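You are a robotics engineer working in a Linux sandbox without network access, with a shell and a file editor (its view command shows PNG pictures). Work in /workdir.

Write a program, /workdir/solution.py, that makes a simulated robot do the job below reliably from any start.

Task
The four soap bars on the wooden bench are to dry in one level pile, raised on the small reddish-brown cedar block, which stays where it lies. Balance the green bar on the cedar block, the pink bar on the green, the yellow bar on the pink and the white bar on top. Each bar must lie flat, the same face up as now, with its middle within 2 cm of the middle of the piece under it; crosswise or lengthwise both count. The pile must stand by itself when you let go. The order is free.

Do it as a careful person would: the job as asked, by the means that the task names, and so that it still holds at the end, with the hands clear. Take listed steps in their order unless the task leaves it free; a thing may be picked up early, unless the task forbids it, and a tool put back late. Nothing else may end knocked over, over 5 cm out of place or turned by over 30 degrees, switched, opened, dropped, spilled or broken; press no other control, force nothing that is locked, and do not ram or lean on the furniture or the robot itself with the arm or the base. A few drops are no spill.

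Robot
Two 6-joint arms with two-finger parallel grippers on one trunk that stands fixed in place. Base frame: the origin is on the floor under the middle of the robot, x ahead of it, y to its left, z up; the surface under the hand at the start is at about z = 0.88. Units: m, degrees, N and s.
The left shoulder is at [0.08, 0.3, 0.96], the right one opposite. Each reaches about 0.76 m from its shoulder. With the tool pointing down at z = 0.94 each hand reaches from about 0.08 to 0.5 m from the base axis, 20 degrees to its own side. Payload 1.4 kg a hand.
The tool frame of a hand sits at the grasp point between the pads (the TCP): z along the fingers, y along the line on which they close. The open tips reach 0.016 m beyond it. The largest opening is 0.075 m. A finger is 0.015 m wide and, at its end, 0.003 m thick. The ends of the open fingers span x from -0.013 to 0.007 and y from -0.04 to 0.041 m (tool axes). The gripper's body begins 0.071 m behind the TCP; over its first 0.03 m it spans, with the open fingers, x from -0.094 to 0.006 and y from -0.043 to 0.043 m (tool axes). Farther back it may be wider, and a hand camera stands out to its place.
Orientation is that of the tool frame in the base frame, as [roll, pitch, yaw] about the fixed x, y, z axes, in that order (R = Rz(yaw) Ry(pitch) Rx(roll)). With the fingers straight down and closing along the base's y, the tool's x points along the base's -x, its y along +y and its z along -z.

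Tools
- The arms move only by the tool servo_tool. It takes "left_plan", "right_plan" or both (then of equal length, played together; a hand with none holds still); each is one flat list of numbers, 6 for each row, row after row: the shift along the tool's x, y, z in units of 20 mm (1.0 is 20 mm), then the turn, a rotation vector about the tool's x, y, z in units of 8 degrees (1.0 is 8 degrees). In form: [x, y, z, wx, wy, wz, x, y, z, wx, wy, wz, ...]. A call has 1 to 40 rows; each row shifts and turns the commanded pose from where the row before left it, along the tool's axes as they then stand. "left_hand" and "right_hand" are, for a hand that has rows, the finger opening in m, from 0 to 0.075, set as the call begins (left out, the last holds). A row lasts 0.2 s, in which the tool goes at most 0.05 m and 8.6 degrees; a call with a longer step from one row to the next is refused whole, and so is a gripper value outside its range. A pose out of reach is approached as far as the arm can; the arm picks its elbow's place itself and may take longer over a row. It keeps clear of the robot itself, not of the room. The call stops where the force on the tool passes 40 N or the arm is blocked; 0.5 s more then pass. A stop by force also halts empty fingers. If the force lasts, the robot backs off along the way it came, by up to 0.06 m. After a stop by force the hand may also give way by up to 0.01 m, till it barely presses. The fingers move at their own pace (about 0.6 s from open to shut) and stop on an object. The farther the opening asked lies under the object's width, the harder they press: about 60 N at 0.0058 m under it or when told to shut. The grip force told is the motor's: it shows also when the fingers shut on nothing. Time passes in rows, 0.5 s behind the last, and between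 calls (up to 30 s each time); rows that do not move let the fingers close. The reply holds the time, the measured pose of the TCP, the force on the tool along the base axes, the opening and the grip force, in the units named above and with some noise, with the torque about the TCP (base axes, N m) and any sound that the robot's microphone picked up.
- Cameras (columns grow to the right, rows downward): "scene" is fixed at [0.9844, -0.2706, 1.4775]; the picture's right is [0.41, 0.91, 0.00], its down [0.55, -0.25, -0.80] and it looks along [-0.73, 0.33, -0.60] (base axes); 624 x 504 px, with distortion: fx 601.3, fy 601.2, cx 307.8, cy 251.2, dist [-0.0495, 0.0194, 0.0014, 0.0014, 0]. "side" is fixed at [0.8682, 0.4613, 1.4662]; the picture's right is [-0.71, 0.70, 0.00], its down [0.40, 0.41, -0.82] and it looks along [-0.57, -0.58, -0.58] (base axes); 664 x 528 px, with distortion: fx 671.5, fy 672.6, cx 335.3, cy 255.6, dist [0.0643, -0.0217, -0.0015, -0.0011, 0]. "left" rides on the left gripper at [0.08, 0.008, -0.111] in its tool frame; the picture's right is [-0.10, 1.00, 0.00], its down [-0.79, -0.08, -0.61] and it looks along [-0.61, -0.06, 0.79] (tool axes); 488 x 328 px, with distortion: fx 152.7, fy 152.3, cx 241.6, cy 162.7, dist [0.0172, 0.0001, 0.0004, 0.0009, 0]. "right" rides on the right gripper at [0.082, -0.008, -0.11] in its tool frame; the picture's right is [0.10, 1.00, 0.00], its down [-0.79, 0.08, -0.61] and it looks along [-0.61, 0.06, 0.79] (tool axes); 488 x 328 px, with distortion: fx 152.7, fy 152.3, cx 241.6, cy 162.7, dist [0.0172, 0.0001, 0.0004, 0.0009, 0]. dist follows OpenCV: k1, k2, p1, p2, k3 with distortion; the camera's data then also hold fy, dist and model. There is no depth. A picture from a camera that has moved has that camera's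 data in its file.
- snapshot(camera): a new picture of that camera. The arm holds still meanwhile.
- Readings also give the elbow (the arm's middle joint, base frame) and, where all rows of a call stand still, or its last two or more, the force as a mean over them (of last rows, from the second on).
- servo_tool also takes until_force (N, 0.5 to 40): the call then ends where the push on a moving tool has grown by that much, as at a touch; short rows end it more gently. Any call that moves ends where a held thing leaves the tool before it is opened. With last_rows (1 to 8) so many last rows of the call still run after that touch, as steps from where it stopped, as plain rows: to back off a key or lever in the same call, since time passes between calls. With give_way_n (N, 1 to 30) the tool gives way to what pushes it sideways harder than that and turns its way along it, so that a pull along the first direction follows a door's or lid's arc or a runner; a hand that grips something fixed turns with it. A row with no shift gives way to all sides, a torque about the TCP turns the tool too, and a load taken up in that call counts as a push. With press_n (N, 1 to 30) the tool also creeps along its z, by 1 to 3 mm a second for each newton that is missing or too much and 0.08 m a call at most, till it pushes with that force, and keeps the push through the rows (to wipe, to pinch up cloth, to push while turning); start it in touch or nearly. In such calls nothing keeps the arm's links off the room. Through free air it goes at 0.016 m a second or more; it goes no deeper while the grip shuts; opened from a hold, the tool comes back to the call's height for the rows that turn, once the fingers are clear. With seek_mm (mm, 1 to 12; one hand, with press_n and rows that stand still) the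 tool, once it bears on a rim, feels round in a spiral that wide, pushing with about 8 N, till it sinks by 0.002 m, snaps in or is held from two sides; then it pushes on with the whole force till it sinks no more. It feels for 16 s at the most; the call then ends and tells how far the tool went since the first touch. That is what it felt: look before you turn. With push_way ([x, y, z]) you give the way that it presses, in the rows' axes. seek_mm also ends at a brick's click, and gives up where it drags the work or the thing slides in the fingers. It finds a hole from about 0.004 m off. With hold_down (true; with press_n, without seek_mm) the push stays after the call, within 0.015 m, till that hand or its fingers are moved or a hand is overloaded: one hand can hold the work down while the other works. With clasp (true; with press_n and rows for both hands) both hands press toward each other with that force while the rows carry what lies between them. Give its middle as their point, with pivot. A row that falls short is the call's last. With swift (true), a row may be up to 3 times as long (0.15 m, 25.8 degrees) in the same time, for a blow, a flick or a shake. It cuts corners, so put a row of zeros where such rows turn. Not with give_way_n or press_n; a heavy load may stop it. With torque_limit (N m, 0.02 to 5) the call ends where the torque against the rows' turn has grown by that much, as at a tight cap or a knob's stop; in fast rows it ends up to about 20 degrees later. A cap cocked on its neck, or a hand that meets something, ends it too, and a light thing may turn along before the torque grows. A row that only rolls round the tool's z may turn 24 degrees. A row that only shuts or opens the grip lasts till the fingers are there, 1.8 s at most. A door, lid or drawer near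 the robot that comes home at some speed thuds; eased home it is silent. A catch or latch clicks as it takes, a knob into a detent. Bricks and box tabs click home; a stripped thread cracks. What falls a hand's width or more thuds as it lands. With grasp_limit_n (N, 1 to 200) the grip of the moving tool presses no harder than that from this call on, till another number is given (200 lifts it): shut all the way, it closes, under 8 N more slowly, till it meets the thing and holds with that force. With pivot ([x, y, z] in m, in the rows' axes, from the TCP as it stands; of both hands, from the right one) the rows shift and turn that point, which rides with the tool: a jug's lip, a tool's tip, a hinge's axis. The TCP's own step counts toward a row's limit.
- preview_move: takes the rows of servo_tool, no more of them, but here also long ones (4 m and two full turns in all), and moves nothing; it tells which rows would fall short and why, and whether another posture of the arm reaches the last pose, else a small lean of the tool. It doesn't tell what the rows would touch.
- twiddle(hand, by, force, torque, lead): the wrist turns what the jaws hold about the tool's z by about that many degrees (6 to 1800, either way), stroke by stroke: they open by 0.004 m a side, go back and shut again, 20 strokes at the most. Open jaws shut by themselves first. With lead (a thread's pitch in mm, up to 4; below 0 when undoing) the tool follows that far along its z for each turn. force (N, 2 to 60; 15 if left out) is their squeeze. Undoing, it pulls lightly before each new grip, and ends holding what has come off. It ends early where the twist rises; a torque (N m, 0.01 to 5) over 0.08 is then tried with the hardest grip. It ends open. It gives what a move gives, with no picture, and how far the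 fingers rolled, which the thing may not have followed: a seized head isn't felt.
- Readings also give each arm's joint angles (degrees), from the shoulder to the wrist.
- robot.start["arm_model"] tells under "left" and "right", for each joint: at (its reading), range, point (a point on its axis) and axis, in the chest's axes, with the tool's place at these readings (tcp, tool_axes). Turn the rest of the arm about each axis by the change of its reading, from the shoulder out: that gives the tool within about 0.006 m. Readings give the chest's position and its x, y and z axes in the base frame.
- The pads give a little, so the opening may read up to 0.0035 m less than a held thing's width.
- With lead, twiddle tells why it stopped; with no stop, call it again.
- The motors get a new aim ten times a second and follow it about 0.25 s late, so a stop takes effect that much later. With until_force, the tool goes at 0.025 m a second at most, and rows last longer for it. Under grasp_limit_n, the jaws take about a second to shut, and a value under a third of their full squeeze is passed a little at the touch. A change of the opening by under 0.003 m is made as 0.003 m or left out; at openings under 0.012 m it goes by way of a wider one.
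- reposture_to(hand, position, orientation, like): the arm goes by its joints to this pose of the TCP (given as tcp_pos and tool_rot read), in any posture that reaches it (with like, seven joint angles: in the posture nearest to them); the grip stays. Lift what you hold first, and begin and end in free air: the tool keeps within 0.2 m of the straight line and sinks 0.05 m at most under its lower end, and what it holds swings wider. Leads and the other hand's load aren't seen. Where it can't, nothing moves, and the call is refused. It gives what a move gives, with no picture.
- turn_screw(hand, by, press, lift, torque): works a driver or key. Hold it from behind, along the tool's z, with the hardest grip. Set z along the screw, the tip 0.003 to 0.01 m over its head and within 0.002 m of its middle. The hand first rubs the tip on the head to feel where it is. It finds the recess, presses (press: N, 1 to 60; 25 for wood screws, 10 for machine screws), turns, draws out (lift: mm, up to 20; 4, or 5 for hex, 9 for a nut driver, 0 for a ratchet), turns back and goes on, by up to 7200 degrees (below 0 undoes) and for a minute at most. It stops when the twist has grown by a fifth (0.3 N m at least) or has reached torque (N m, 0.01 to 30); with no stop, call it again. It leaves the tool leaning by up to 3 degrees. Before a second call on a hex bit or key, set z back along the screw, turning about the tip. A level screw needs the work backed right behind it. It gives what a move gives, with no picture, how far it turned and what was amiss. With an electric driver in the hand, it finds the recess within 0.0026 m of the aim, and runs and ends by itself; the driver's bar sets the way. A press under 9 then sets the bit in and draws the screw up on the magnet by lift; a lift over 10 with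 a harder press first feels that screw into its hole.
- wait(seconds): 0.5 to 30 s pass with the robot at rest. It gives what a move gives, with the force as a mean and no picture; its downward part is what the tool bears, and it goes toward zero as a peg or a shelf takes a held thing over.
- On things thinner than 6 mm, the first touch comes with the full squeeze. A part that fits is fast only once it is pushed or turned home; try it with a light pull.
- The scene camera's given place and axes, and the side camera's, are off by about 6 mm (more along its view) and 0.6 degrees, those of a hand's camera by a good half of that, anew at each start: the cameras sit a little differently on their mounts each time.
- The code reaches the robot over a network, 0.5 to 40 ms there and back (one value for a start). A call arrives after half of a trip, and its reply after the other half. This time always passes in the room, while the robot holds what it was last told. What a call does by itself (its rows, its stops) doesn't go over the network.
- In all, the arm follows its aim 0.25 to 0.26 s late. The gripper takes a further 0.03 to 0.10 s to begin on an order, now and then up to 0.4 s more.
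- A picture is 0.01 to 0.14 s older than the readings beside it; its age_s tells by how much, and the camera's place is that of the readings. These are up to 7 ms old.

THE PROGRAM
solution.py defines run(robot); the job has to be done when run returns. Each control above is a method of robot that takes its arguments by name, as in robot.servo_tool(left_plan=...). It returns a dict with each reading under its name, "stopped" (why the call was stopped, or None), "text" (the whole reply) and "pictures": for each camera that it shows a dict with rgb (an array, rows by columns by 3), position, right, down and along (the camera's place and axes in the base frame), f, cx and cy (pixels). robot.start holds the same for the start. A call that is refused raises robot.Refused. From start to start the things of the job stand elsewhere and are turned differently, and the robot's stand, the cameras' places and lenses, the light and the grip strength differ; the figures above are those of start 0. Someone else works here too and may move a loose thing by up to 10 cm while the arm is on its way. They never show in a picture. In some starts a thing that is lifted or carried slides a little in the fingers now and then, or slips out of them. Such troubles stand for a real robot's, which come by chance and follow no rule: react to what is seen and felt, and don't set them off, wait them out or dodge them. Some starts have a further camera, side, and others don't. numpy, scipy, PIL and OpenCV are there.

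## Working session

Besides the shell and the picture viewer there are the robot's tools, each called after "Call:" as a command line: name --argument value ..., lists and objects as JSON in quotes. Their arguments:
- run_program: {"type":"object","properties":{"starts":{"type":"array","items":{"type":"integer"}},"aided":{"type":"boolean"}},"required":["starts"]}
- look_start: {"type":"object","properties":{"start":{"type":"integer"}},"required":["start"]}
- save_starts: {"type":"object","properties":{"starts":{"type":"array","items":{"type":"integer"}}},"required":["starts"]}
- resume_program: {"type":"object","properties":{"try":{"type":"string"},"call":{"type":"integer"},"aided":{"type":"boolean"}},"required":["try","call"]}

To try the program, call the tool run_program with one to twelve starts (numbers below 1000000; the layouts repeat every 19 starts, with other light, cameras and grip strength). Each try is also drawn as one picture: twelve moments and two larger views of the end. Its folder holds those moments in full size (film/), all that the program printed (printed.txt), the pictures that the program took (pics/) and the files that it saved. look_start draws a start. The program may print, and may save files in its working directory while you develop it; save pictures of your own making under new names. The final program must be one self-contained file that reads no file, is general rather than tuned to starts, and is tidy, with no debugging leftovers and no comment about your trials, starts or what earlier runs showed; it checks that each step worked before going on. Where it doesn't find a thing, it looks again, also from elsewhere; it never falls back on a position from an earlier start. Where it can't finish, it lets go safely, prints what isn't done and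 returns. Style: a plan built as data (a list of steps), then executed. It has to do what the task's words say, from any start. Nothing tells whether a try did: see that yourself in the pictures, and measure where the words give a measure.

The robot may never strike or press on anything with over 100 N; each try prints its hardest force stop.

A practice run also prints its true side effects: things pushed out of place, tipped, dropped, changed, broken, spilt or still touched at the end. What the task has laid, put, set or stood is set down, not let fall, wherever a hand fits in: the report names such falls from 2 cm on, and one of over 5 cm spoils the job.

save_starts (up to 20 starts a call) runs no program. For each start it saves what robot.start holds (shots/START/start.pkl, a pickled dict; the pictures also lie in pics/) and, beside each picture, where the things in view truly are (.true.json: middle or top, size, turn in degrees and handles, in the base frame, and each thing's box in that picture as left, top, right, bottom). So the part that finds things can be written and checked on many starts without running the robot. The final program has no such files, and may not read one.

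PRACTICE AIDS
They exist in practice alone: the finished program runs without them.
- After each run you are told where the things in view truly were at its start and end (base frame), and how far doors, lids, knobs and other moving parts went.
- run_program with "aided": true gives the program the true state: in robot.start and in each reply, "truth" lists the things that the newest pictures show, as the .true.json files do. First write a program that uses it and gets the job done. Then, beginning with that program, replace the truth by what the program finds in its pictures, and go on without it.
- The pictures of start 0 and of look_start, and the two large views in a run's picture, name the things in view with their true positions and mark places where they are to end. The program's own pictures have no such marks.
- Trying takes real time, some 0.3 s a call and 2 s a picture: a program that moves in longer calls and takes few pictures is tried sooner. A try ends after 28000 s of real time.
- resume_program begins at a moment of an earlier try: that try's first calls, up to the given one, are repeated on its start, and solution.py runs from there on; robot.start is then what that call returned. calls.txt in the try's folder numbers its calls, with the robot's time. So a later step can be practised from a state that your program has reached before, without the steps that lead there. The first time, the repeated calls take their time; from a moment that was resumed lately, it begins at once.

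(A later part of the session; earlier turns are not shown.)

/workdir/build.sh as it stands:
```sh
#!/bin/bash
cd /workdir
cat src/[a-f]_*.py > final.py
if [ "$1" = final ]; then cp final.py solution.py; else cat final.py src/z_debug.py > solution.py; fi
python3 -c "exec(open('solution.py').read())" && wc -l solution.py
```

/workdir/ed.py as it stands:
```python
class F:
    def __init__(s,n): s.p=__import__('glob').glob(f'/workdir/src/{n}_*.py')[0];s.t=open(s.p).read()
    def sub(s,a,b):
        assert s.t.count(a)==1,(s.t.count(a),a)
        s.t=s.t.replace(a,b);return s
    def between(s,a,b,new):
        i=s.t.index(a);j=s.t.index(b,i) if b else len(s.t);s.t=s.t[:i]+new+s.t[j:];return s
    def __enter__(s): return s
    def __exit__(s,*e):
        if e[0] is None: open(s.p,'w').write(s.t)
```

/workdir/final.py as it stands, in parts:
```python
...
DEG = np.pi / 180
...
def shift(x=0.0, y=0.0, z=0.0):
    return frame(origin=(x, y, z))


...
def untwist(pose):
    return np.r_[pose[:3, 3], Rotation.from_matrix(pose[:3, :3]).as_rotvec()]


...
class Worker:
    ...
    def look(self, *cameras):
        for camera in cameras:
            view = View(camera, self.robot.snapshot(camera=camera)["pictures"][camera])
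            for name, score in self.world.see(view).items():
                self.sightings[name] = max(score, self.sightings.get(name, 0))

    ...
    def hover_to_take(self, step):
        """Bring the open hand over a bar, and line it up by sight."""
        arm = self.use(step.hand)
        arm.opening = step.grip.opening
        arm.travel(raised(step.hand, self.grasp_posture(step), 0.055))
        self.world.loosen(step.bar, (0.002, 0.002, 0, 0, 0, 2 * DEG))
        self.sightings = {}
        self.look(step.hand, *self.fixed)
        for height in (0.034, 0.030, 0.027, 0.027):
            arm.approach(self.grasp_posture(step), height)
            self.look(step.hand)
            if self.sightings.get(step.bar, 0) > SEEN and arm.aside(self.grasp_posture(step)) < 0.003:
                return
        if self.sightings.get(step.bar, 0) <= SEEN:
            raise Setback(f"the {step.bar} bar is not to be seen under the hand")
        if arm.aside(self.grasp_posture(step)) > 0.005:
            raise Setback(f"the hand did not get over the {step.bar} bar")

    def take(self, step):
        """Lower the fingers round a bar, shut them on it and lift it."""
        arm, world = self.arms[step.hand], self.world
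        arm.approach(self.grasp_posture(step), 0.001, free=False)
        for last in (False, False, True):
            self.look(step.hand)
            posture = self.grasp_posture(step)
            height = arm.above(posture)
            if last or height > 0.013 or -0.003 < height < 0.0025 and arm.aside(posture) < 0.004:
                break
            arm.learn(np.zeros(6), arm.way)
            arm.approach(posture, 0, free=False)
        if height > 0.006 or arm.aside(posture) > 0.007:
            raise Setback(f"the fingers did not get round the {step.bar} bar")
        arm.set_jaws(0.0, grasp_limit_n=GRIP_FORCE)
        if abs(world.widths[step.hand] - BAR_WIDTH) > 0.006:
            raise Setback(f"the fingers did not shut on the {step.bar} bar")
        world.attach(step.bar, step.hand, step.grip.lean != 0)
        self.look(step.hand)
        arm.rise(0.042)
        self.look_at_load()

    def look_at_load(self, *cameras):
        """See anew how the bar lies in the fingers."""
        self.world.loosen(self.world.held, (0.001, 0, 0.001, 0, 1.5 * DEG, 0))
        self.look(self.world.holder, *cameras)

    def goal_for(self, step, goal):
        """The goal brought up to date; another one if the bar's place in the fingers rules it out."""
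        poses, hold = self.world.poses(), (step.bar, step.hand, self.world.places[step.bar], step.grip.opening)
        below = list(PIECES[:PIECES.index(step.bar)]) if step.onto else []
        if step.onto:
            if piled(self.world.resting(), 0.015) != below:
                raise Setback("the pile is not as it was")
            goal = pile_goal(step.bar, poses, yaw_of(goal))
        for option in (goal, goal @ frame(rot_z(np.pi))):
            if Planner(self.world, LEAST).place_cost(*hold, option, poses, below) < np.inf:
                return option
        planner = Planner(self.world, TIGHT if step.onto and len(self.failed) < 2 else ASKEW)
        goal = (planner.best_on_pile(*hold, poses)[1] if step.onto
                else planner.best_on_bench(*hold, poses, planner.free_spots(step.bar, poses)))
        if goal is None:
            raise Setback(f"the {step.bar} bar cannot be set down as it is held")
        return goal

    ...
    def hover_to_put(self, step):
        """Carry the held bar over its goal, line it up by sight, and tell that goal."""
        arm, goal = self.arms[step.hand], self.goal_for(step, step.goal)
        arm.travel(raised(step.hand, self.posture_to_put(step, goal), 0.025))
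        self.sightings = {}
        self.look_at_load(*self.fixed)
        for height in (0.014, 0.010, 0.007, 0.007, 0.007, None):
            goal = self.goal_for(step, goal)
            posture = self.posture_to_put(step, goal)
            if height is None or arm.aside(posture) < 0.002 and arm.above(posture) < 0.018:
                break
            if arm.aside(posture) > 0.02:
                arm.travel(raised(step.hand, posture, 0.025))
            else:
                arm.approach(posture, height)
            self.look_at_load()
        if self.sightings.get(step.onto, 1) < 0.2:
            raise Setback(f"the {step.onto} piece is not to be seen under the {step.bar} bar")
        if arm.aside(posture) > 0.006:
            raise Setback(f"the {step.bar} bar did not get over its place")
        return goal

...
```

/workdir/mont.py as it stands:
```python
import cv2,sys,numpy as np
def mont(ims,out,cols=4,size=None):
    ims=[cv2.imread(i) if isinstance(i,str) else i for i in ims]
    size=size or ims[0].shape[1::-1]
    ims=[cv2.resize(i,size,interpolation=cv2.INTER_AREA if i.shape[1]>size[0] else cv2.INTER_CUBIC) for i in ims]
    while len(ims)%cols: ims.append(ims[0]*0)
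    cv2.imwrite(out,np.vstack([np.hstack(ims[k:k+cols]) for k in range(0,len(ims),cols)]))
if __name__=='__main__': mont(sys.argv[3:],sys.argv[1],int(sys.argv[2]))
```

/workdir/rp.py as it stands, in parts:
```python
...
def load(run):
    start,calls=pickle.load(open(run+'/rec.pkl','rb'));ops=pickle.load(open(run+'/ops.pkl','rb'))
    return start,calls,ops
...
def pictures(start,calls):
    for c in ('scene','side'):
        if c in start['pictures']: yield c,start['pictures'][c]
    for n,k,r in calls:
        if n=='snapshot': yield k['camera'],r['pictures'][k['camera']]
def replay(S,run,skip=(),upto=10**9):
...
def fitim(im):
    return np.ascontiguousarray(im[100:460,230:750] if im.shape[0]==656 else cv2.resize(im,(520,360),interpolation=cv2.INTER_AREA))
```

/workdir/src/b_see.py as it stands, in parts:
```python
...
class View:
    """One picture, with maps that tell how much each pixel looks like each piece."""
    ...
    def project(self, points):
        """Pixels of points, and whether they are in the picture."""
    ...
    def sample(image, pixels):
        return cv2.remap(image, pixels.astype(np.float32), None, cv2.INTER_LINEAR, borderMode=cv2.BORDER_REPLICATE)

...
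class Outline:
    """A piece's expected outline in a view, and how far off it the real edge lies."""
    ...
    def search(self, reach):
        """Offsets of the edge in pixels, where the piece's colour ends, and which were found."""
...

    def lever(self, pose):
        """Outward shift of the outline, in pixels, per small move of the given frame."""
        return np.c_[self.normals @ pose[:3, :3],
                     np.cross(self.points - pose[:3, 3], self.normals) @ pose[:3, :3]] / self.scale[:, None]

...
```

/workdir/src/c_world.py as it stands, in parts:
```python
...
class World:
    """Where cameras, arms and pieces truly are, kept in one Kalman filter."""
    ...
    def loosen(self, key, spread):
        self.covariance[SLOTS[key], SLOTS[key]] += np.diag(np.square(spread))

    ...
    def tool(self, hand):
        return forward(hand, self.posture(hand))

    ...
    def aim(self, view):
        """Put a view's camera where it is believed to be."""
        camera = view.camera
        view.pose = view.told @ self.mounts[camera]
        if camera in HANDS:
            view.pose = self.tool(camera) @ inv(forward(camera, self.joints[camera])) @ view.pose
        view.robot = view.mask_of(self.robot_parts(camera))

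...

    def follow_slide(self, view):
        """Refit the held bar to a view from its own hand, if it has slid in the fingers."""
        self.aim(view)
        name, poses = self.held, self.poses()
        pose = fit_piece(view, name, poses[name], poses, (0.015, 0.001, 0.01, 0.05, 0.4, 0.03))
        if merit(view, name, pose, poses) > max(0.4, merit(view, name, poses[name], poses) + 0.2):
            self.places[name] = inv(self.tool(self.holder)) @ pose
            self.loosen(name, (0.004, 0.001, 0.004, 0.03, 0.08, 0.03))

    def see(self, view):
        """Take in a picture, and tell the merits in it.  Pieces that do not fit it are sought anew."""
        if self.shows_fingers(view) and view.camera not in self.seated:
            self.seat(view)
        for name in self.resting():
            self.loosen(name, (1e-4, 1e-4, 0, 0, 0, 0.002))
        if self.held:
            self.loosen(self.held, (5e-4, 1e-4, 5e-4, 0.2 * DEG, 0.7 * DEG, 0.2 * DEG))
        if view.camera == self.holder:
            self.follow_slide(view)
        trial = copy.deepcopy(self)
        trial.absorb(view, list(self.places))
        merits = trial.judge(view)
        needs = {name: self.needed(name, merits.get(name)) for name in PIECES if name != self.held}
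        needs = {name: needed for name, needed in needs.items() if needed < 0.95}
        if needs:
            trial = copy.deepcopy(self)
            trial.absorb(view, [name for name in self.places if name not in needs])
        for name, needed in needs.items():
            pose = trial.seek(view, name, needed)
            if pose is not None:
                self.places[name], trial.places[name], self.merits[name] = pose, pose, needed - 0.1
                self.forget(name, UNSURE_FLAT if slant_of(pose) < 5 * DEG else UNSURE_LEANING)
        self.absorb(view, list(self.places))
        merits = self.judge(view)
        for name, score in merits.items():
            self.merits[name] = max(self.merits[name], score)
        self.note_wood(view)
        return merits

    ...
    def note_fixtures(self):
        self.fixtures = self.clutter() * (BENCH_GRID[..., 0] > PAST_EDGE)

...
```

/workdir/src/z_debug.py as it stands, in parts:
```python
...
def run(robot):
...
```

Call:
run_program --starts '[12,16,4,20,25,26,27,36]'

```text
start 12: the program ran to its end; ended at 207 s after 135 calls; force stops 0; side effects: none; picture: runs/012_start12/film.png
truly, at the start (base frame, m): soap bar middle [0.494, -0.209, 0.893], turned -180.0 degrees; cedar block middle [0.568, -0.007, 0.888], turned 124.0 degrees; soap bar middle [0.591, 0.116, 0.893], turned 90.0 degrees; soap bar middle [0.401, -0.007, 0.893], turned -180.0 degrees; soap bar middle [0.472, 0.147, 0.893], turned 90.0 degrees; folded glasses middle [0.657, 0.28, 0.901], turned -80.0 degrees; denim pocket middle [0.664, -0.417, 0.881], its own corners [[0.737, -0.496, 0.881], [0.741, -0.349, 0.881], [0.594, -0.341, 0.883], [0.59, -0.488, 0.881]], 100% lying open; rechargeable battery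 middle [0.687, 0.404, 0.901], turned -90.0 degrees; rechargeable battery middle [0.687, 0.42, 0.901], turned -90.0 degrees; bobbin winder power switch middle [0.639, 0.525, 0.897], turned to -0.0 degrees (shut 0.0, open 50.0); laundry card middle [0.657, -0.075, 0.88], turned -90.0 degrees; leather tab middle [0.717, -0.2, 0.882], turned -85.0 degrees; bobbin winder middle [0.687, 0.471, 0.922], turned -90.0 degrees; thread spool middle [0.699, 0.455, 0.942], turned 90.0 degrees; iron-on patch middle [0.652, -0.57, 0.881], turned -82.0 degrees; bobbin winder spindle middle [0.692, 0.52, 0.924], turned to -0.0 degrees (shut 0.0, open 360.0)
truly, at the end (base frame, m): soap bar middle [0.569, -0.005, 0.909], turned -147.0 degrees; cedar block middle [0.568, -0.007, 0.888], turned 124.0 degrees; soap bar middle [0.569, -0.004, 0.935], turned 33.0 degrees; soap bar middle [0.57, -0.005, 0.961], turned -147.0 degrees; soap bar middle [0.565, -0.001, 0.987], turned 34.0 degrees; bobbin winder power switch middle [0.639, 0.525, 0.897], turned to -0.0 degrees (shut 0.0, open 50.0); denim pocket middle [0.664, -0.417, 0.881], its own corners [[0.737, -0.496, 0.881], [0.741, -0.349, 0.881], [0.594, -0.341, 0.883], [0.59, -0.488, 0.881]], 100% lying open; iron-on patch middle [0.652, -0.57, 0.881], turned -82.0 degrees
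truly, parts that move: bobbin winder power switch turns from 0 (shut) to 50 (open) degrees: -0 at the start, -0 to -0 on the way, -0 at the end; bobbin winder spindle turns from 0 (shut) to 360 (open) degrees: -0 at the start, -0 to -0 on the way, -0 at the end; battery tester test button slides from 0 (shut) to 3 (open) mm: -0 at the start, -0 to -0 on the way, -0 at the end; ultrasonic cleaner start button slides from 0 (shut) to 3 (open) mm: -0 at the start, -0 to -0 on the way, -0 at the end; eyelet press lever turns from 0 (shut) to 28 (open) degrees: -0 at the start, -0 to -0 on the way, -0 at the end; battery drawer slides from 0 (shut) to 520 (open) mm: 0 at the start, 0 to 0 on the way, 0 at the end; button drawer slides from 0 (shut) to 520 (open) mm: 0 at the start, 0 to 0 on the way, 0 at the end
fake move pink 22
Setback: the white bar cannot be set down as it is held.
Setback: the white bar cannot be set down as it is held.
Setback: the white bar cannot be set down as it is held.
Setback: the white bar cannot be set down as it is held.
Setback: the white bar cannot be set down as it is held.
Setback: the white bar cannot be set down as it is held.
Setback: the white bar cannot be set down as it is held.
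Setback: the white bar cannot be set down as it is held.
Setback: the white bar cannot be set down as it is held.
Setback: the white bar cannot be set down as it is held.
Setback: the white bar cannot be set down as it is held.
Setback: the white bar cannot be set down as it is held.
Setback: the white bar cannot be set down as it is held.
Setback: the white bar cannot be set down as it is held.
Setback: the white bar cannot be set down as it is held.
Setback: the white bar cannot be set down as it is held.
Setback: the white bar cannot be set down as it is held.
Setback: the white bar cannot be set down as it is held.
Setback: the white bar cannot be set down as it is held.
Setback: the white bar cannot be set down as it is held.
Not on the pile: white.

start 16: the program ran to its end; ended at 205 s after 127 calls; force stops 0; side effects: none; picture: runs/012_start16/film.png
truly, at the start (base frame, m): soap bar middle [0.564, -0.097, 0.893], turned -180.0 degrees; cedar block middle [0.602, 0.029, 0.888], turned -85.0 degrees; soap bar middle [0.512, 0.088, 0.893], turned 90.0 degrees; soap bar middle [0.371, -0.175, 0.893], turned -180.0 degrees; soap bar middle [0.401, 0.245, 0.893], turned 90.0 degrees; folded glasses middle [0.657, 0.28, 0.901], turned -80.0 degrees; denim pocket middle [0.664, -0.417, 0.881], its own corners [[0.737, -0.496, 0.881], [0.741, -0.349, 0.881], [0.594, -0.341, 0.883], [0.59, -0.488, 0.881]], 100% lying open; rechargeable battery middle [0.687, 0.404, 0.901], turned -90.0 degrees; rechargeable battery middle [0.687, 0.42, 0.901], turned -90.0 degrees; bobbin winder power switch middle [0.639, 0.525, 0.897], turned to -0.0 degrees (shut 0.0, open 50.0); laundry card middle [0.657, -0.075, 0.88], turned -90.0 degrees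; leather tab middle [0.717, -0.2, 0.882], turned -85.0 degrees; bobbin winder middle [0.687, 0.471, 0.922], turned -90.0 degrees; thread spool middle [0.699, 0.455, 0.942], turned 90.0 degrees; iron-on patch middle [0.652, -0.57, 0.881], turned -82.0 degrees; battery drawer middle [0.715, -0.245, 0.723], slid to 0.0 (shut 0.0, open 0.52)
truly, at the end (base frame, m): soap bar middle [0.601, 0.031, 0.909], turned -177.0 degrees; cedar block middle [0.602, 0.029, 0.888], turned -85.0 degrees; soap bar middle [0.602, 0.03, 0.935], turned -177.0 degrees; soap bar middle [0.603, 0.03, 0.961], turned -176.0 degrees; soap bar middle [0.599, 0.027, 0.987], turned -176.0 degrees; bobbin winder power switch middle [0.639, 0.525, 0.897], turned to -0.0 degrees (shut 0.0, open 50.0)
truly, parts that move: bobbin winder power switch turns from 0 (shut) to 50 (open) degrees: -0 at the start, -0 to -0 on the way, -0 at the end; battery drawer slides from 0 (shut) to 520 (open) mm: 0 at the start, 0 to 0 on the way, 0 at the end; battery tester test button slides from 0 (shut) to 3 (open) mm: -0 at the start, -0 to -0 on the way, -0 at the end; button drawer slides from 0 (shut) to 520 (open) mm: 0 at the start, 0 to 0 on the way, 0 at the end; eyelet press lever turns from 0 (shut) to 28 (open) degrees: -0 at the start, -0 to -0 on the way, -0 at the end; ultrasonic cleaner start button slides from 0 (shut) to 3 (open) mm: -0 at the start, -0 to -0 on the way, -0 at the end
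fake move pink 40
Setback: the pink bar does not lie as planned.
Setback: the white bar cannot be set down as it is held.
Setback: the white bar cannot be set down as it is held.
Setback: the white bar cannot be set down as it is held.
Setback: the white bar cannot be set down as it is held.
Setback: the white bar cannot be set down as it is held.
Setback: the white bar cannot be set down as it is held.
Setback: the white bar cannot be set down as it is held.
Setback: the white bar cannot be set down as it is held.
Setback: the white bar cannot be set down as it is held.
Setback: the white bar cannot be set down as it is held.
Setback: the white bar cannot be set down as it is held.
Setback: the white bar cannot be set down as it is held.
Setback: the white bar cannot be set down as it is held.
Setback: the white bar cannot be set down as it is held.
Setback: the white bar cannot be set down as it is held.
Setback: the white bar cannot be set down as it is held.
Setback: the white bar cannot be set down as it is held.
Setback: the white bar cannot be set down as it is held.
Setback: the white bar cannot be set down as it is held.
Not on the pile: white.

start 4: the program ran to its end; ended at 178 s after 123 calls; force stops 0; side effects: none; picture: runs/012_start4/film.png
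truly, at the start (base frame, m): soap bar middle [0.582, -0.171, 0.893], turned -180.0 degrees; cedar block middle [0.557, -0.001, 0.888], turned -61.0 degrees; soap bar middle [0.431, 0.165, 0.893], turned 90.0 degrees; soap bar middle [0.422, -0.169, 0.893], turned -180.0 degrees; soap bar middle [0.366, 0.099, 0.893], turned 90.0 degrees; folded glasses middle [0.657, 0.28, 0.901], turned -80.0 degrees; denim pocket middle [0.664, -0.417, 0.881], its own corners [[0.737, -0.496, 0.881], [0.741, -0.349, 0.881], [0.594, -0.341, 0.883], [0.59, -0.488, 0.881]], 100% lying open; rechargeable battery middle [0.687, 0.404, 0.901], turned -90.0 degrees; rechargeable battery middle [0.687, 0.42, 0.901], turned -90.0 degrees; bobbin winder power switch middle [0.639, 0.525, 0.897], turned to -0.0 degrees (shut 0.0, open 50.0); laundry card middle [0.657, -0.075, 0.88], turned -90.0 degrees; leather tab middle [0.717, -0.2, 0.882], turned -85.0 degrees; bobbin winder middle [0.687, 0.471, 0.922], turned -90.0 degrees; thread spool middle [0.699, 0.455, 0.942], turned 90.0 degrees; iron-on patch middle [0.652, -0.57, 0.881], turned -82.0 degrees; bobbin winder spindle middle [0.692, 0.52, 0.924], turned to -0.0 degrees (shut 0.0, open 360.0)
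truly, at the end (base frame, m): soap bar middle [0.557, 0.0, 0.909], turned -151.0 degrees; cedar block middle [0.557, -0.001, 0.888], turned -61.0 degrees; soap bar middle [0.559, -0.003, 0.935], turned 120.0 degrees; soap bar middle [0.558, -0.001, 0.961], turned -151.0 degrees; soap bar middle [0.558, -0.001, 0.987], turned 29.0 degrees; denim pocket middle [0.664, -0.417, 0.881], its own corners [[0.737, -0.496, 0.881], [0.741, -0.349, 0.881], [0.594, -0.341, 0.883], [0.59, -0.488, 0.881]], 100% lying open; iron-on patch middle [0.652, -0.57, 0.881], turned -82.0 degrees
truly, parts that move: bobbin winder power switch turns from 0 (shut) to 50 (open) degrees: -0 at the start, -0 to -0 on the way, -0 at the end; bobbin winder spindle turns from 0 (shut) to 360 (open) degrees: -0 at the start, -0 to -0 on the way, -0 at the end; battery tester test button slides from 0 (shut) to 3 (open) mm: -0 at the start, -0 to -0 on the way, -0 at the end; eyelet press lever turns from 0 (shut) to 28 (open) degrees: -0 at the start, -0 to -0 on the way, -0 at the end; ultrasonic cleaner start button slides from 0 (shut) to 3 (open) mm: -0 at the start, -0 to -0 on the way, -0 at the end
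fake move pink 43
Setback: the pink bar does not lie as planned.
The four bars stand on the block.

start 20: the program ran to its end; ended at 255 s after 195 calls; force stops 0; side effects: none; picture: runs/012_start20/film.png
truly, at the start (base frame, m): soap bar middle [0.528, -0.224, 0.893], turned -180.0 degrees; cedar block middle [0.584, 0.098, 0.888], turned 3.0 degrees; soap bar middle [0.511, 0.084, 0.893], turned 90.0 degrees; soap bar middle [0.55, -0.069, 0.893], turned -180.0 degrees; soap bar middle [0.391, 0.17, 0.893], turned 90.0 degrees; folded glasses middle [0.657, 0.28, 0.901], turned -80.0 degrees; denim pocket middle [0.664, -0.417, 0.881], its own corners [[0.737, -0.496, 0.881], [0.741, -0.349, 0.881], [0.594, -0.341, 0.883], [0.59, -0.488, 0.881]], 100% lying open; rechargeable battery middle [0.687, 0.404, 0.901], turned -90.0 degrees; rechargeable battery middle [0.687, 0.42, 0.901], turned -90.0 degrees; bobbin winder power switch middle [0.639, 0.525, 0.897], turned to -0.0 degrees (shut 0.0, open 50.0); laundry card middle [0.657, -0.075, 0.88], turned -90.0 degrees; leather tab middle [0.717, -0.2, 0.882], turned -85.0 degrees; bobbin winder middle [0.687, 0.471, 0.922], turned -90.0 degrees; thread spool middle [0.699, 0.455, 0.942], turned 90.0 degrees; iron-on patch middle [0.652, -0.57, 0.881], turned -82.0 degrees; battery drawer middle [0.715, -0.245, 0.723], slid to 0.0 (shut 0.0, open 0.52)
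truly, at the end (base frame, m): soap bar middle [0.586, 0.098, 0.909], turned -177.0 degrees; cedar block middle [0.584, 0.098, 0.888], turned 3.0 degrees; soap bar middle [0.588, 0.097, 0.935], turned -177.0 degrees; soap bar middle [0.586, 0.098, 0.961], turned -177.0 degrees; soap bar middle [0.587, 0.097, 0.987], turned -176.0 degrees; bobbin winder power switch middle [0.639, 0.525, 0.897], turned to -0.0 degrees (shut 0.0, open 50.0)
truly, parts that move: bobbin winder power switch turns from 0 (shut) to 50 (open) degrees: -0 at the start, -0 to -0 on the way, -0 at the end; battery drawer slides from 0 (shut) to 520 (open) mm: 0 at the start, 0 to 0 on the way, 0 at the end; battery tester test button slides from 0 (shut) to 3 (open) mm: -0 at the start, -0 to -0 on the way, -0 at the end; button drawer slides from 0 (shut) to 520 (open) mm: 0 at the start, 0 to 0 on the way, 0 at the end; eyelet press lever turns from 0 (shut) to 28 (open) degrees: -0 at the start, -0 to -0 on the way, -0 at the end; bobbin winder spindle turns from 0 (shut) to 360 (open) degrees: -0 at the start, -0 to -0 on the way, -0 at the end; label printer print button slides from 0 (shut) to 3 (open) mm: -0 at the start, -0 to -0 on the way, -0 at the end
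fake move cedar 45
Setback: the green bar cannot be set down as it is held.
The four bars stand on the block.

start 25: the program ran to its end; ended at 159 s after 111 calls; force stops 0; side effects: none; picture: runs/012_start25/film.png
truly, at the start (base frame, m): soap bar middle [0.53, -0.237, 0.893], turned -180.0 degrees; cedar block middle [0.506, -0.085, 0.888], turned -174.0 degrees; soap bar middle [0.562, 0.11, 0.893], turned 90.0 degrees; soap bar middle [0.402, -0.096, 0.893], turned -180.0 degrees; soap bar middle [0.467, 0.157, 0.893], turned 90.0 degrees; folded glasses middle [0.657, 0.28, 0.901], turned -80.0 degrees; denim pocket middle [0.664, -0.417, 0.881], its own corners [[0.737, -0.496, 0.881], [0.741, -0.349, 0.881], [0.594, -0.341, 0.883], [0.59, -0.488, 0.881]], 100% lying open; rechargeable battery middle [0.687, 0.404, 0.901], turned -90.0 degrees; rechargeable battery middle [0.687, 0.42, 0.901], turned -90.0 degrees; bobbin winder power switch middle [0.639, 0.525, 0.897], turned to -0.0 degrees (shut 0.0, open 50.0); laundry card middle [0.657, -0.075, 0.88], turned -90.0 degrees; bobbin winder middle [0.687, 0.471, 0.922], turned -90.0 degrees; leather tab middle [0.717, -0.2, 0.882], turned -85.0 degrees; thread spool middle [0.699, 0.455, 0.942], turned 90.0 degrees; iron-on patch middle [0.652, -0.57, 0.881], turned -82.0 degrees; bobbin winder spindle middle [0.692, 0.52, 0.924], turned to -0.0 degrees (shut 0.0, open 360.0)
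truly, at the end (base frame, m): soap bar middle [0.506, -0.085, 0.909], turned -174.0 degrees; cedar block middle [0.506, -0.085, 0.888], turned -174.0 degrees; soap bar middle [0.506, -0.086, 0.935], turned 98.0 degrees; soap bar middle [0.506, -0.085, 0.961], turned -172.0 degrees; soap bar middle [0.506, -0.085, 0.987], turned 8.0 degrees; bobbin winder power switch middle [0.639, 0.525, 0.897], turned to -0.0 degrees (shut 0.0, open 50.0); folded glasses middle [0.657, 0.28, 0.901], turned -80.0 degrees; denim pocket middle [0.664, -0.417, 0.881], its own corners [[0.737, -0.496, 0.881], [0.741, -0.349, 0.881], [0.594, -0.341, 0.883], [0.59, -0.488, 0.881]], 100% lying open; iron-on patch middle [0.652, -0.57, 0.881], turned -82.0 degrees
truly, parts that move: bobbin winder power switch turns from 0 (shut) to 50 (open) degrees: -0 at the start, -0 to -0 on the way, -0 at the end; bobbin winder spindle turns from 0 (shut) to 360 (open) degrees: -0 at the start, -0 to -0 on the way, -0 at the end; battery tester test button slides from 0 (shut) to 3 (open) mm: -0 at the start, -0 to -0 on the way, -0 at the end; eyelet press lever turns from 0 (shut) to 28 (open) degrees: -0 at the start, -0 to -0 on the way, -0 at the end
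fake move cedar 90
The four bars stand on the block.

start 26: the program ran to its end; ended at 69 s after 32 calls; force stops 0; side effects: none; picture: runs/012_start26/film.png
truly, at the start (base frame, m): soap bar middle [0.626, -0.142, 0.893], turned -180.0 degrees; cedar block middle [0.446, -0.057, 0.888], turned -156.0 degrees; soap bar middle [0.496, 0.248, 0.893], turned 90.0 degrees; soap bar middle [0.46, -0.235, 0.893], turned -180.0 degrees; soap bar middle [0.591, 0.098, 0.893], turned 90.0 degrees; folded glasses middle [0.707, 0.28, 0.901], turned -80.0 degrees; denim pocket middle [0.714, -0.417, 0.881], its own corners [[0.787, -0.496, 0.881], [0.791, -0.349, 0.881], [0.644, -0.341, 0.883], [0.64, -0.488, 0.881]], 100% lying open; rechargeable battery middle [0.737, 0.404, 0.901], turned -90.0 degrees; bobbin winder power switch middle [0.689, 0.525, 0.897], turned to -0.0 degrees (shut 0.0, open 50.0); rechargeable battery middle [0.737, 0.42, 0.901], turned -90.0 degrees
truly, at the end (base frame, m): soap bar middle [0.626, -0.142, 0.893], turned -180.0 degrees; cedar block middle [0.446, -0.057, 0.888], turned -156.0 degrees; soap bar middle [0.496, 0.248, 0.893], turned 90.0 degrees; soap bar middle [0.46, -0.235, 0.893], turned -180.0 degrees; soap bar middle [0.503, 0.086, 0.893], turned 177.0 degrees
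truly, parts that move: bobbin winder power switch turns from 0 (shut) to 50 (open) degrees: -0 at the start, -0 to -0 on the way, -0 at the end; battery tester test button slides from 0 (shut) to 3 (open) mm: -0 at the start, -0 to -0 on the way, -0 at the end
Setback: the white bar cannot be set down as it is held.
Setback: the white bar cannot be set down as it is held.
Setback: the white bar cannot be set down as it is held.
Setback: the white bar cannot be set down as it is held.
Setback: the white bar cannot be set down as it is held.
Setback: the white bar cannot be set down as it is held.
Setback: the white bar cannot be set down as it is held.
Setback: the white bar cannot be set down as it is held.
Setback: the white bar cannot be set down as it is held.
Setback: the white bar cannot be set down as it is held.
Setback: the white bar cannot be set down as it is held.
Setback: the white bar cannot be set down as it is held.
Setback: the white bar cannot be set down as it is held.
Setback: the white bar cannot be set down as it is held.
Setback: the white bar cannot be set down as it is held.
Setback: the white bar cannot be set down as it is held.
Setback: the white bar cannot be set down as it is held.
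Setback: the white bar cannot be set down as it is held.
Setback: the white bar cannot be set down as it is held.
Setback: the white bar cannot be set down as it is held.
Not on the pile: green, pink, yellow, white.

start 27: the program ran to its end; ended at 249 s after 164 calls; force stops 0; side effects: none; picture: runs/012_start27/film.png
truly, at the start (base frame, m): soap bar middle [0.583, -0.192, 0.893], turned -180.0 degrees; cedar block middle [0.522, 0.071, 0.888], turned -80.0 degrees; soap bar middle [0.62, 0.141, 0.893], turned 90.0 degrees; soap bar middle [0.452, -0.236, 0.893], turned -180.0 degrees; soap bar middle [0.474, -0.087, 0.893], turned 90.0 degrees; folded glasses middle [0.707, 0.23, 0.901], turned -80.0 degrees; bobbin winder power switch middle [0.689, 0.475, 0.897], turned to -0.0 degrees (shut 0.0, open 50.0); laundry card middle [0.707, -0.125, 0.88], turned -90.0 degrees; denim pocket middle [0.714, -0.467, 0.881], its own corners [[0.787, -0.546, 0.881], [0.791, -0.399, 0.881], [0.644, -0.391, 0.883], [0.64, -0.538, 0.881]], 100% lying open
truly, at the end (base frame, m): soap bar middle [0.523, 0.072, 0.909], turned -169.0 degrees; cedar block middle [0.522, 0.071, 0.888], turned -80.0 degrees; soap bar middle [0.523, 0.071, 0.935], turned -169.0 degrees; soap bar middle [0.522, 0.072, 0.961], turned -168.0 degrees; soap bar middle [0.523, 0.073, 0.987], turned 11.0 degrees
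truly, parts that move: bobbin winder power switch turns from 0 (shut) to 50 (open) degrees: -0 at the start, -0 to -0 on the way, -0 at the end; battery tester test button slides from 0 (shut) to 3 (open) mm: -0 at the start, -0 to -0 on the way, -0 at the end; ultrasonic cleaner start button slides from 0 (shut) to 3 (open) mm: -0 at the start, -0 to -0 on the way, -0 at the end; bobbin winder spindle turns from 0 (shut) to 360 (open) degrees: -0 at the start, -0 to -0 on the way, -0 at the end; eyelet press lever turns from 0 (shut) to 28 (open) degrees: -0 at the start, -0 to -0 on the way, -0 at the end; label printer print button slides from 0 (shut) to 3 (open) mm: -0 at the start, -0 to -0 on the way, -0 at the end; battery drawer slides from 0 (shut) to 520 (open) mm: 0 at the start, 0 to 0 on the way, 0 at the end
fake move white 71
Setback: the white bar is not to be seen under the hand.
The four bars stand on the block.

start 36: the program ran to its end; ended at 197 s after 143 calls; force stops 0; side effects: none; picture: runs/012_start36/film.png
truly, at the start (base frame, m): soap bar middle [0.581, -0.217, 0.893], turned -180.0 degrees; cedar block middle [0.473, 0.137, 0.888], turned -56.0 degrees; soap bar middle [0.518, 0.262, 0.893], turned 90.0 degrees; soap bar middle [0.416, -0.075, 0.893], turned -180.0 degrees; soap bar middle [0.595, 0.219, 0.893], turned 90.0 degrees; folded glasses middle [0.707, 0.33, 0.901], turned -80.0 degrees; denim pocket middle [0.714, -0.367, 0.881], its own corners [[0.787, -0.446, 0.881], [0.791, -0.299, 0.881], [0.644, -0.291, 0.883], [0.64, -0.438, 0.881]], 100% lying open
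truly, at the end (base frame, m): soap bar middle [0.474, 0.137, 0.909], turned -145.0 degrees; cedar block middle [0.473, 0.137, 0.888], turned -56.0 degrees; soap bar middle [0.475, 0.136, 0.935], turned 124.0 degrees; soap bar middle [0.475, 0.136, 0.961], turned 125.0 degrees; soap bar middle [0.476, 0.135, 0.987], turned 124.0 degrees
truly, parts that move: battery tester test button slides from 0 (shut) to 3 (open) mm: -0 at the start, -0 to -0 on the way, -0 at the end; bobbin winder power switch turns from 0 (shut) to 50 (open) degrees: -0 at the start, -0 to -0 on the way, -0 at the end; eyelet press lever turns from 0 (shut) to 28 (open) degrees: -0 at the start, -0 to -0 on the way, -0 at the end; patch press heat dial turns from 0 (shut) to 180 (open) degrees: 0 at the start, 0 to 0 on the way, 0 at the end
fake move white 20
The four bars stand on the block.
```

```bash
cd /workdir && for s in 12 16 26; do echo == $s; L=runs/012_start$s/log.txt; n=$(grep -n "SETBACK the white bar cannot" $L | head -1 | cut -d: -f1); sed -n "$((n-14)),$((n))p" $L | grep -E "see|^#" | cut -c1-170; done
```

```text
== 12
  see v061 scene t=178 y0.45 w0.76
  see v062 right t=180 w1.00 dtool [ 0.4 -0.3  0.2]
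#122 TAKE ('white', 'right', (0, 45, 0, 0, 0, 0.075), 'yellow')
  see v063 right t=181 w0.97 dtool [ 0.  -0.1 -0.2]
  see v064 right t=184 w0.93 dtool [ 0.1 -0.   0. ] held [468.8 141.8 893.1] slant 0.3 inhand [-0.1  0.8 10.9]
  see v065 right t=186 w0.78 dtool [ 0.   0.1 -0. ] held [469.3 141.2 929.4] slant 2.5 inhand [-0.3  0.8 10.4]
#128 PUT ('white', 'right', (0, 45, 0, 0, 0, 0.075), 'yellow')
  see v066 right t=190 y0.84 w0.53 dtool [-3.1  5.4  1.2] held [ 556.6   -9.5 1016.5] slant 16.0 inhand [-2.9  0.4  4.5]
  see v067 scene t=190 y0.22 held [ 556.5   -9.6 1016.6] slant 16.1 inhand [-2.9  0.4  4.3]
== 16
  see v055 left t=173 w0.43 dtool [0.  0.3 0.4]
  see v056 left t=174 w0.38 dtool [-0.  -0.1  0. ]
  see v057 left t=177 w0.67 dtool [-0.1 -0.1 -0. ] held [413.3 244.9 894.1] slant 4.1 inhand [-2.2 -0.1 11.6]
  see v058 left t=179 w0.27 dtool [-0.2  0.  -0.3] held [418.  246.6 930.2] slant 7.9 inhand [-1.8 -0.3 11.9]
#117 PUT ('white', 'left', (180, 50, 0, 0, 0, 0.075), 'yellow')
  see v059 left t=187 y0.72 w0.34 dtool [-4.  -3.7 -2.3] held [ 605.1   30.1 1006.9] slant 2.8 inhand [-0.6  0.  10.9]
  see v060 scene t=187 y0.92 w0.74 held [ 605.1   30.5 1006.8] slant 2.6 inhand [-0.5  0.2 11. ]
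  see v061 left t=189 y0.79 w0.39 dtool [-1.1 -2.1 -0.6] held [ 592.6   27.5 1003.1] slant 7.4 inhand [ 5.6 -1.  -6.8]
== 26
  see v008 left t=40 g0.52 w0.45 dtool [-0.2 -0.8 -0.4]
#18 TAKE ('white', 'left', (180, 45, 0, 8, 0, 0.075), None)
  see v009 left t=42 g0.20 w0.44 dtool [-0.  -0.1 -0.5]
  see v010 left t=46 g0.17 w0.64 dtool [0.  0.1 0. ] held [590.3  99.5 894.6] slant 3.0 inhand [ 0.   0.9 10.1]
  see v011 left t=48 w0.25 dtool [-0.2  0.1 -0.6] held [591.  100.2 929.1] slant 4.0 inhand [0.  0.9 9.8]
#24 PUT ('white', 'left', (180, 45, 0, 8, 0, 0.075), None)
  see v012 left t=54 g0.95 p0.83 w0.48 dtool [-4.4 -1.4 -2.9] held [502.7  86.7 950.9] slant 20.9 inhand [-2.9  0.6  3.4]
  see v013 scene t=54 c0.74 g0.78 p1.00 y0.95 w0.32 held [503.4  86.7 950.7] slant 21.2 inhand [-3.2  0.6  3.9]
```

```bash
cd /workdir && cat > sh.py <<'E'
"""sh.py COLS run:n[:likeness] ...  -> m.png"""
import sys,glob,cv2,numpy as np,rp,final as S
from mont import mont
ims=[]
for a in sys.argv[2:]:
    r,n,*k=a.split(':');run=glob.glob('runs/%s_start%s'%tuple(r.split('/')))[0];n=int(n)
    if k:
        start,calls,ops=rp.load(run);c,p=list(rp.pictures(start,calls))[n-1];v=S.View(c,rp.pic(p))
        im=v.rgb[...,::-1].astype(np.uint8) if k[0]=='rgb' else cv2.cvtColor((v.likeness[k[0]]*255).astype(np.uint8),cv2.COLOR_GRAY2BGR)
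        im=cv2.resize(im,None,fx=2,fy=2,interpolation=cv2.INTER_CUBIC)
    else: im=cv2.imread(glob.glob(f'{run}/v{n:03d}_*')[0])
    im=rp.fitim(im);cv2.putText(im,a,(5,15),0,.5,(255,255,0),1);ims.append(im)
mont(ims,'m.png',int(sys.argv[1]))
E
python3 sh.py 3 012/12:65 012/16:59 012/26:11 012/12:66 012/16:61 012/26:12
```

```text
(no output)
```

View /workdir/m.png

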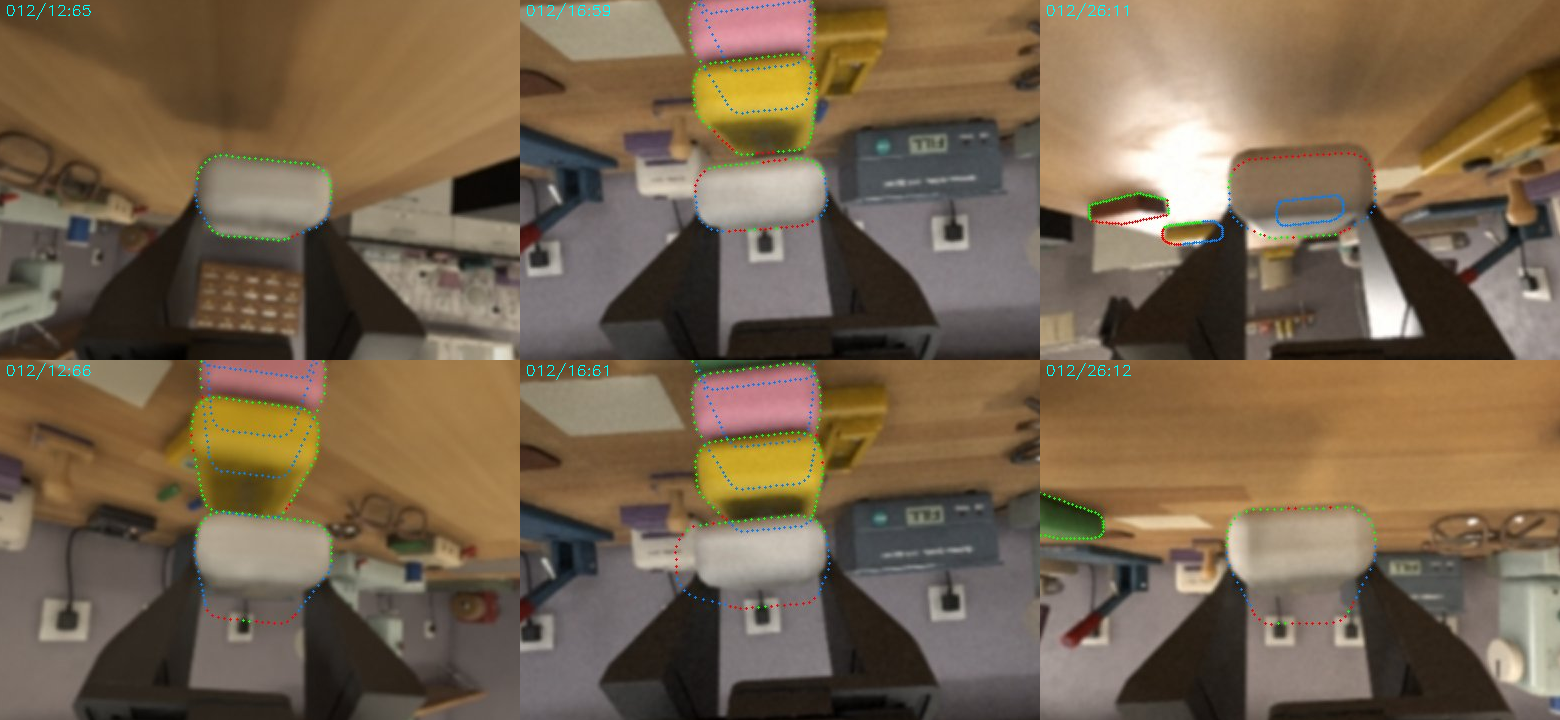

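```bash
cd /workdir && python3 - <<'E'
import re,glob,numpy as np
for d in sorted(glob.glob('runs/01[012]_*')):
    prev=None;bar=None
    for l in open(d+'/log.txt'):
        m=re.search(r"TAKE \('(\w+)', '(\w+)', (?:Grip\(end=\d+, tilt=|\(\d+, )(-?\d+)",l)
        if m: bar,hand,tilt=m.groups();prev=None
        m=re.search(r"see (v\d+) (left|right) t=\d+ (.*?)dtool.*slant ([\d.]+) inhand \[(.*)\]",l)
        if m:
            p=np.array(m.group(5).split(),float)
            if prev is not None and np.linalg.norm(p-prev)>2.0: print(d[5:],bar,tilt,m.group(1),m.group(3),np.round(p-prev,1),'slant',m.group(4))
            prev=p
E
```

```text
010_start1 green 45 v076 c0.46 g0.92  [ 7.8 -0.1  6.9] slant 1.0
010_start1 white 40 v127 y0.88 w0.63  [2.7 0.  5. ] slant 6.5
010_start6 white 45 v076 y0.96 w0.66  [ 2.1  0.2 -1.7] slant 4.0
011_start10 white 45 v071 y0.95 w0.67  [ 2.5 -0.1 -0.3] slant 4.0
011_start12 white 45 v067 p0.15 w0.43  [ 2.1 -0.2 -0.9] slant 2.8
011_start15 white 40 v069 y0.77 w0.57  [ 2.  -0.2  0.4] slant 2.9
011_start16 yellow 45 v045 p0.93 y0.53  [ 0.9  0.2 -2.2] slant 0.2
011_start16 white 45 v066 y0.57 w0.74  [ 5.5 -0.3  6.6] slant 4.7
011_start16 white 45 v085 y0.92 w0.77  [ 4.9 -0.8 -4.8] slant 1.9
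011_start16 white 45 v114 y0.89 w0.75  [ 5.1 -0.6 -4.9] slant 1.6
011_start7 white 45 v015 g1.00 w0.41  [ 3.9  0.6 -3.8] slant 3.1
011_start7 pink 25 v043 g0.83 p0.95  [1.9 0.2 1.7] slant 2.1
011_start9 white 40 v076 y0.74 w0.67  [ 6.8 -0.9  5. ] slant 2.7
012_start12 white 45 v066 y0.84 w0.53  [-2.6 -0.4 -5.9] slant 16.0
012_start16 pink 50 v031 g0.96 p0.92  [ 2.  -0.4  0.4] slant 4.8
012_start16 white 50 v061 y0.79 w0.39  [  6.2  -1.  -17.7] slant 7.4
012_start20 pink 40 v064 g0.89 p0.96 y0.93  [3.9 0.6 4.2] slant 3.3
012_start26 white 45 v012 g0.95 p0.83 w0.48  [-2.9 -0.3 -6.4] slant 20.9
012_start27 pink 45 v012 c0.89 p0.94  [ 1.3 -0.3 -1.5] slant 5.2
012_start36 green 40 v025 c0.77 g0.96 w0.97  [3.9 0.4 5.3] slant 2.4
012_start4 pink 45 v027 g0.77 p0.90 w0.47  [ 2.1 -0.1  3.2] slant 8.8
012_start4 pink 45 v028 g0.92 p0.82 y0.00  [-1.6 -0.3 -4.6] slant 7.7
```

```bash
cd /workdir && python3 - <<'E'
from ed import F
with F('b') as b:
    b.sub('''    def lever(self, pose):''','''    def sharpness(self):
        """The share of the outline that lies on an edge, above all one with the piece's colour inside."""
        inner, outer = (self.view.project(self.points + side * self.normals * self.scale[:, None])[0][None]
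                        for side in (-1.3, 1.3))
        contrast = norm(self.view.sample(self.view.tones, inner) - self.view.sample(self.view.tones, outer), axis=2)
        within = self.view.sample(self.view.likeness[self.name], inner)
        return (np.minimum(1, contrast / 0.09) * (0.5 + 0.5 * within))[0, self.open].sum() / max(1, self.open.sum())

    def lever(self, pose):''')
with F('c') as c:
    c.between('    def follow_slide(','    def see(','''    def follow_slide(self, view):
        """See in a view from its own hand whether the held bar has slid down in the fingers."""
        self.aim(view)
        name, poses = self.held, self.poses()
        options = [shift(0, 0, -drop) @ poses[name] for drop in np.arange(0, 0.017, 0.001)]
        scores = np.array([Outline(view, name, pose, poses).sharpness() for pose in options])
        self.dbg = scores
        if scores.max() > scores[:2].max() + 0.12:
            self.places[name] = inv(self.tool(self.holder)) @ options[scores.argmax()]
            self.loosen(name, (0.001, 0, 0.001, 0, 2 * DEG, 0))
        self.loosen(name, (3e-4, 1e-4, 6e-4, 0.2 * DEG, 0.8 * DEG, 0.2 * DEG))

''')
    c.sub('''        if self.held:
            self.loosen(self.held, (5e-4, 1e-4, 5e-4, 0.2 * DEG, 0.7 * DEG, 0.2 * DEG))
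''','')
with F('f') as f:
    f.between('    def look_at_load(','    def goal_for(','')
    f.t=f.t.replace('self.look_at_load(*self.fixed)','self.look(step.hand, *self.fixed)').replace('self.look_at_load()','self.look(step.hand)')
E
./build.sh; cat > t_sl.py <<'E'
import sys,rp,final as S,numpy as np
from multiprocessing import Pool
np.set_printoptions(precision=1,suppress=True,linewidth=200)
def one(run):
    out=[];lo=S.World.loosen
    start,calls,ops=rp.load(run)
    ol=rp.load
    rp.load=lambda r:(start,calls,[o for o in ops if not(o[0]=='loosen' and abs(o[1][1][0]-.001)<1e-9)])
    for i,w,v in rp.replay(S,run):
        p=w.places[w.held].copy() if w.held else None;m=w.see(v)
        if i==6: w.note_fixtures()
        if v.camera==w.holder:
            s=w.dbg;d=(w.places[w.held]-p)[:3,3]*1e3;a=S.untwist(S.inv(p)@w.places[w.held])[3:]/S.DEG
            if s.max()>s[:2].max()+.04 or np.abs(d).max()>1.8 or np.abs(a).max()>3: out.append('%s v%d %s s0 %.2f best %.2f at %d  d%s rot%.0f m%.2f'%(run[5:],i,w.held[0],s[:2].max(),s.max(),s.argmax(),d,a[1],m.get(w.held,-1)))
    rp.load=ol
    return out
if __name__=='__main__':
    import cv2;cv2.setNumThreads(1)
    with Pool(2) as p:
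        for s in p.imap(one,sys.argv[1:]):
            for l in s: print(l,flush=True)
E
export OMP_NUM_THREADS=1 OPENBLAS_NUM_THREADS=1; time python3 t_sl.py runs/010_* runs/011_* runs/012_*
```

```text
1591 solution.py
010_start1 v76 g s0 0.29 best 0.95 at 11  d[7.6 0.1 7.4] rot0 m0.90
010_start1 v126 w s0 0.31 best 0.85 at 5  d[ 5.3 -0.2  3. ] rot2 m0.63
010_start3 v10 p s0 0.92 best 0.92 at 0  d[-0.3  0.3 -0.6] rot-0 m0.92
010_start6 v24 p s0 0.76 best 0.84 at 3  d[0.2 0.  0. ] rot-0 m0.03
011_start11 v51 w s0 0.55 best 0.55 at 1  d[-1.9 -0.3 -1.1] rot-2 m0.50
011_start15 v69 w s0 0.72 best 0.85 at 3  d[ 2.9 -0.1  2.2] rot0 m0.63
011_start16 v66 w s0 0.26 best 0.86 at 8  d[7.7 0.2 3.8] rot1 m0.61
011_start16 v89 w s0 0.77 best 0.84 at 2  d[ 0.3 -0.   0.4] rot1 m0.45
011_start18 v24 p s0 0.69 best 0.74 at 3  d[ 1.9 -1.1  1.2] rot-0 m0.24
011_start7 v11 w s0 0.53 best 0.53 at 1  d[-2.1 -0.1 -0.4] rot-2 m0.56
011_start7 v43 p s0 0.83 best 0.97 at 4  d[1.8 0.2 2.8] rot1 m0.95
011_start8 v11 p s0 0.81 best 0.81 at 0  d[-0.1  0.4  0.2] rot-0 m0.47
011_start9 v73 w s0 0.63 best 0.68 at 3  d[ 0.2 -0.1  0.4] rot-1 m0.22
011_start9 v76 w s0 0.43 best 0.83 at 8  d[ 7.1 -0.1  4.8] rot1 m0.65
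012_start16 v30 p s0 0.78 best 0.84 at 2  d[ 0.2 -0.1  0.1] rot-0 m0.01
012_start16 v57 w s0 0.58 best 0.60 at 4  d[-2.4 -0.1 -1.2] rot-1 m0.67
012_start16 v59 w s0 0.70 best 0.77 at 2  d[ 0.3 -0.   0.1] rot0 m0.06
012_start20 v64 p s0 0.47 best 0.99 at 6  d[3.9 0.3 4.3] rot1 m0.96
012_start36 v25 g s0 0.49 best 0.98 at 7  d[4.2 0.  4.9] rot-1 m0.97
real	4m8.128s
user	7m56.750s
sys	0m4.390s
```

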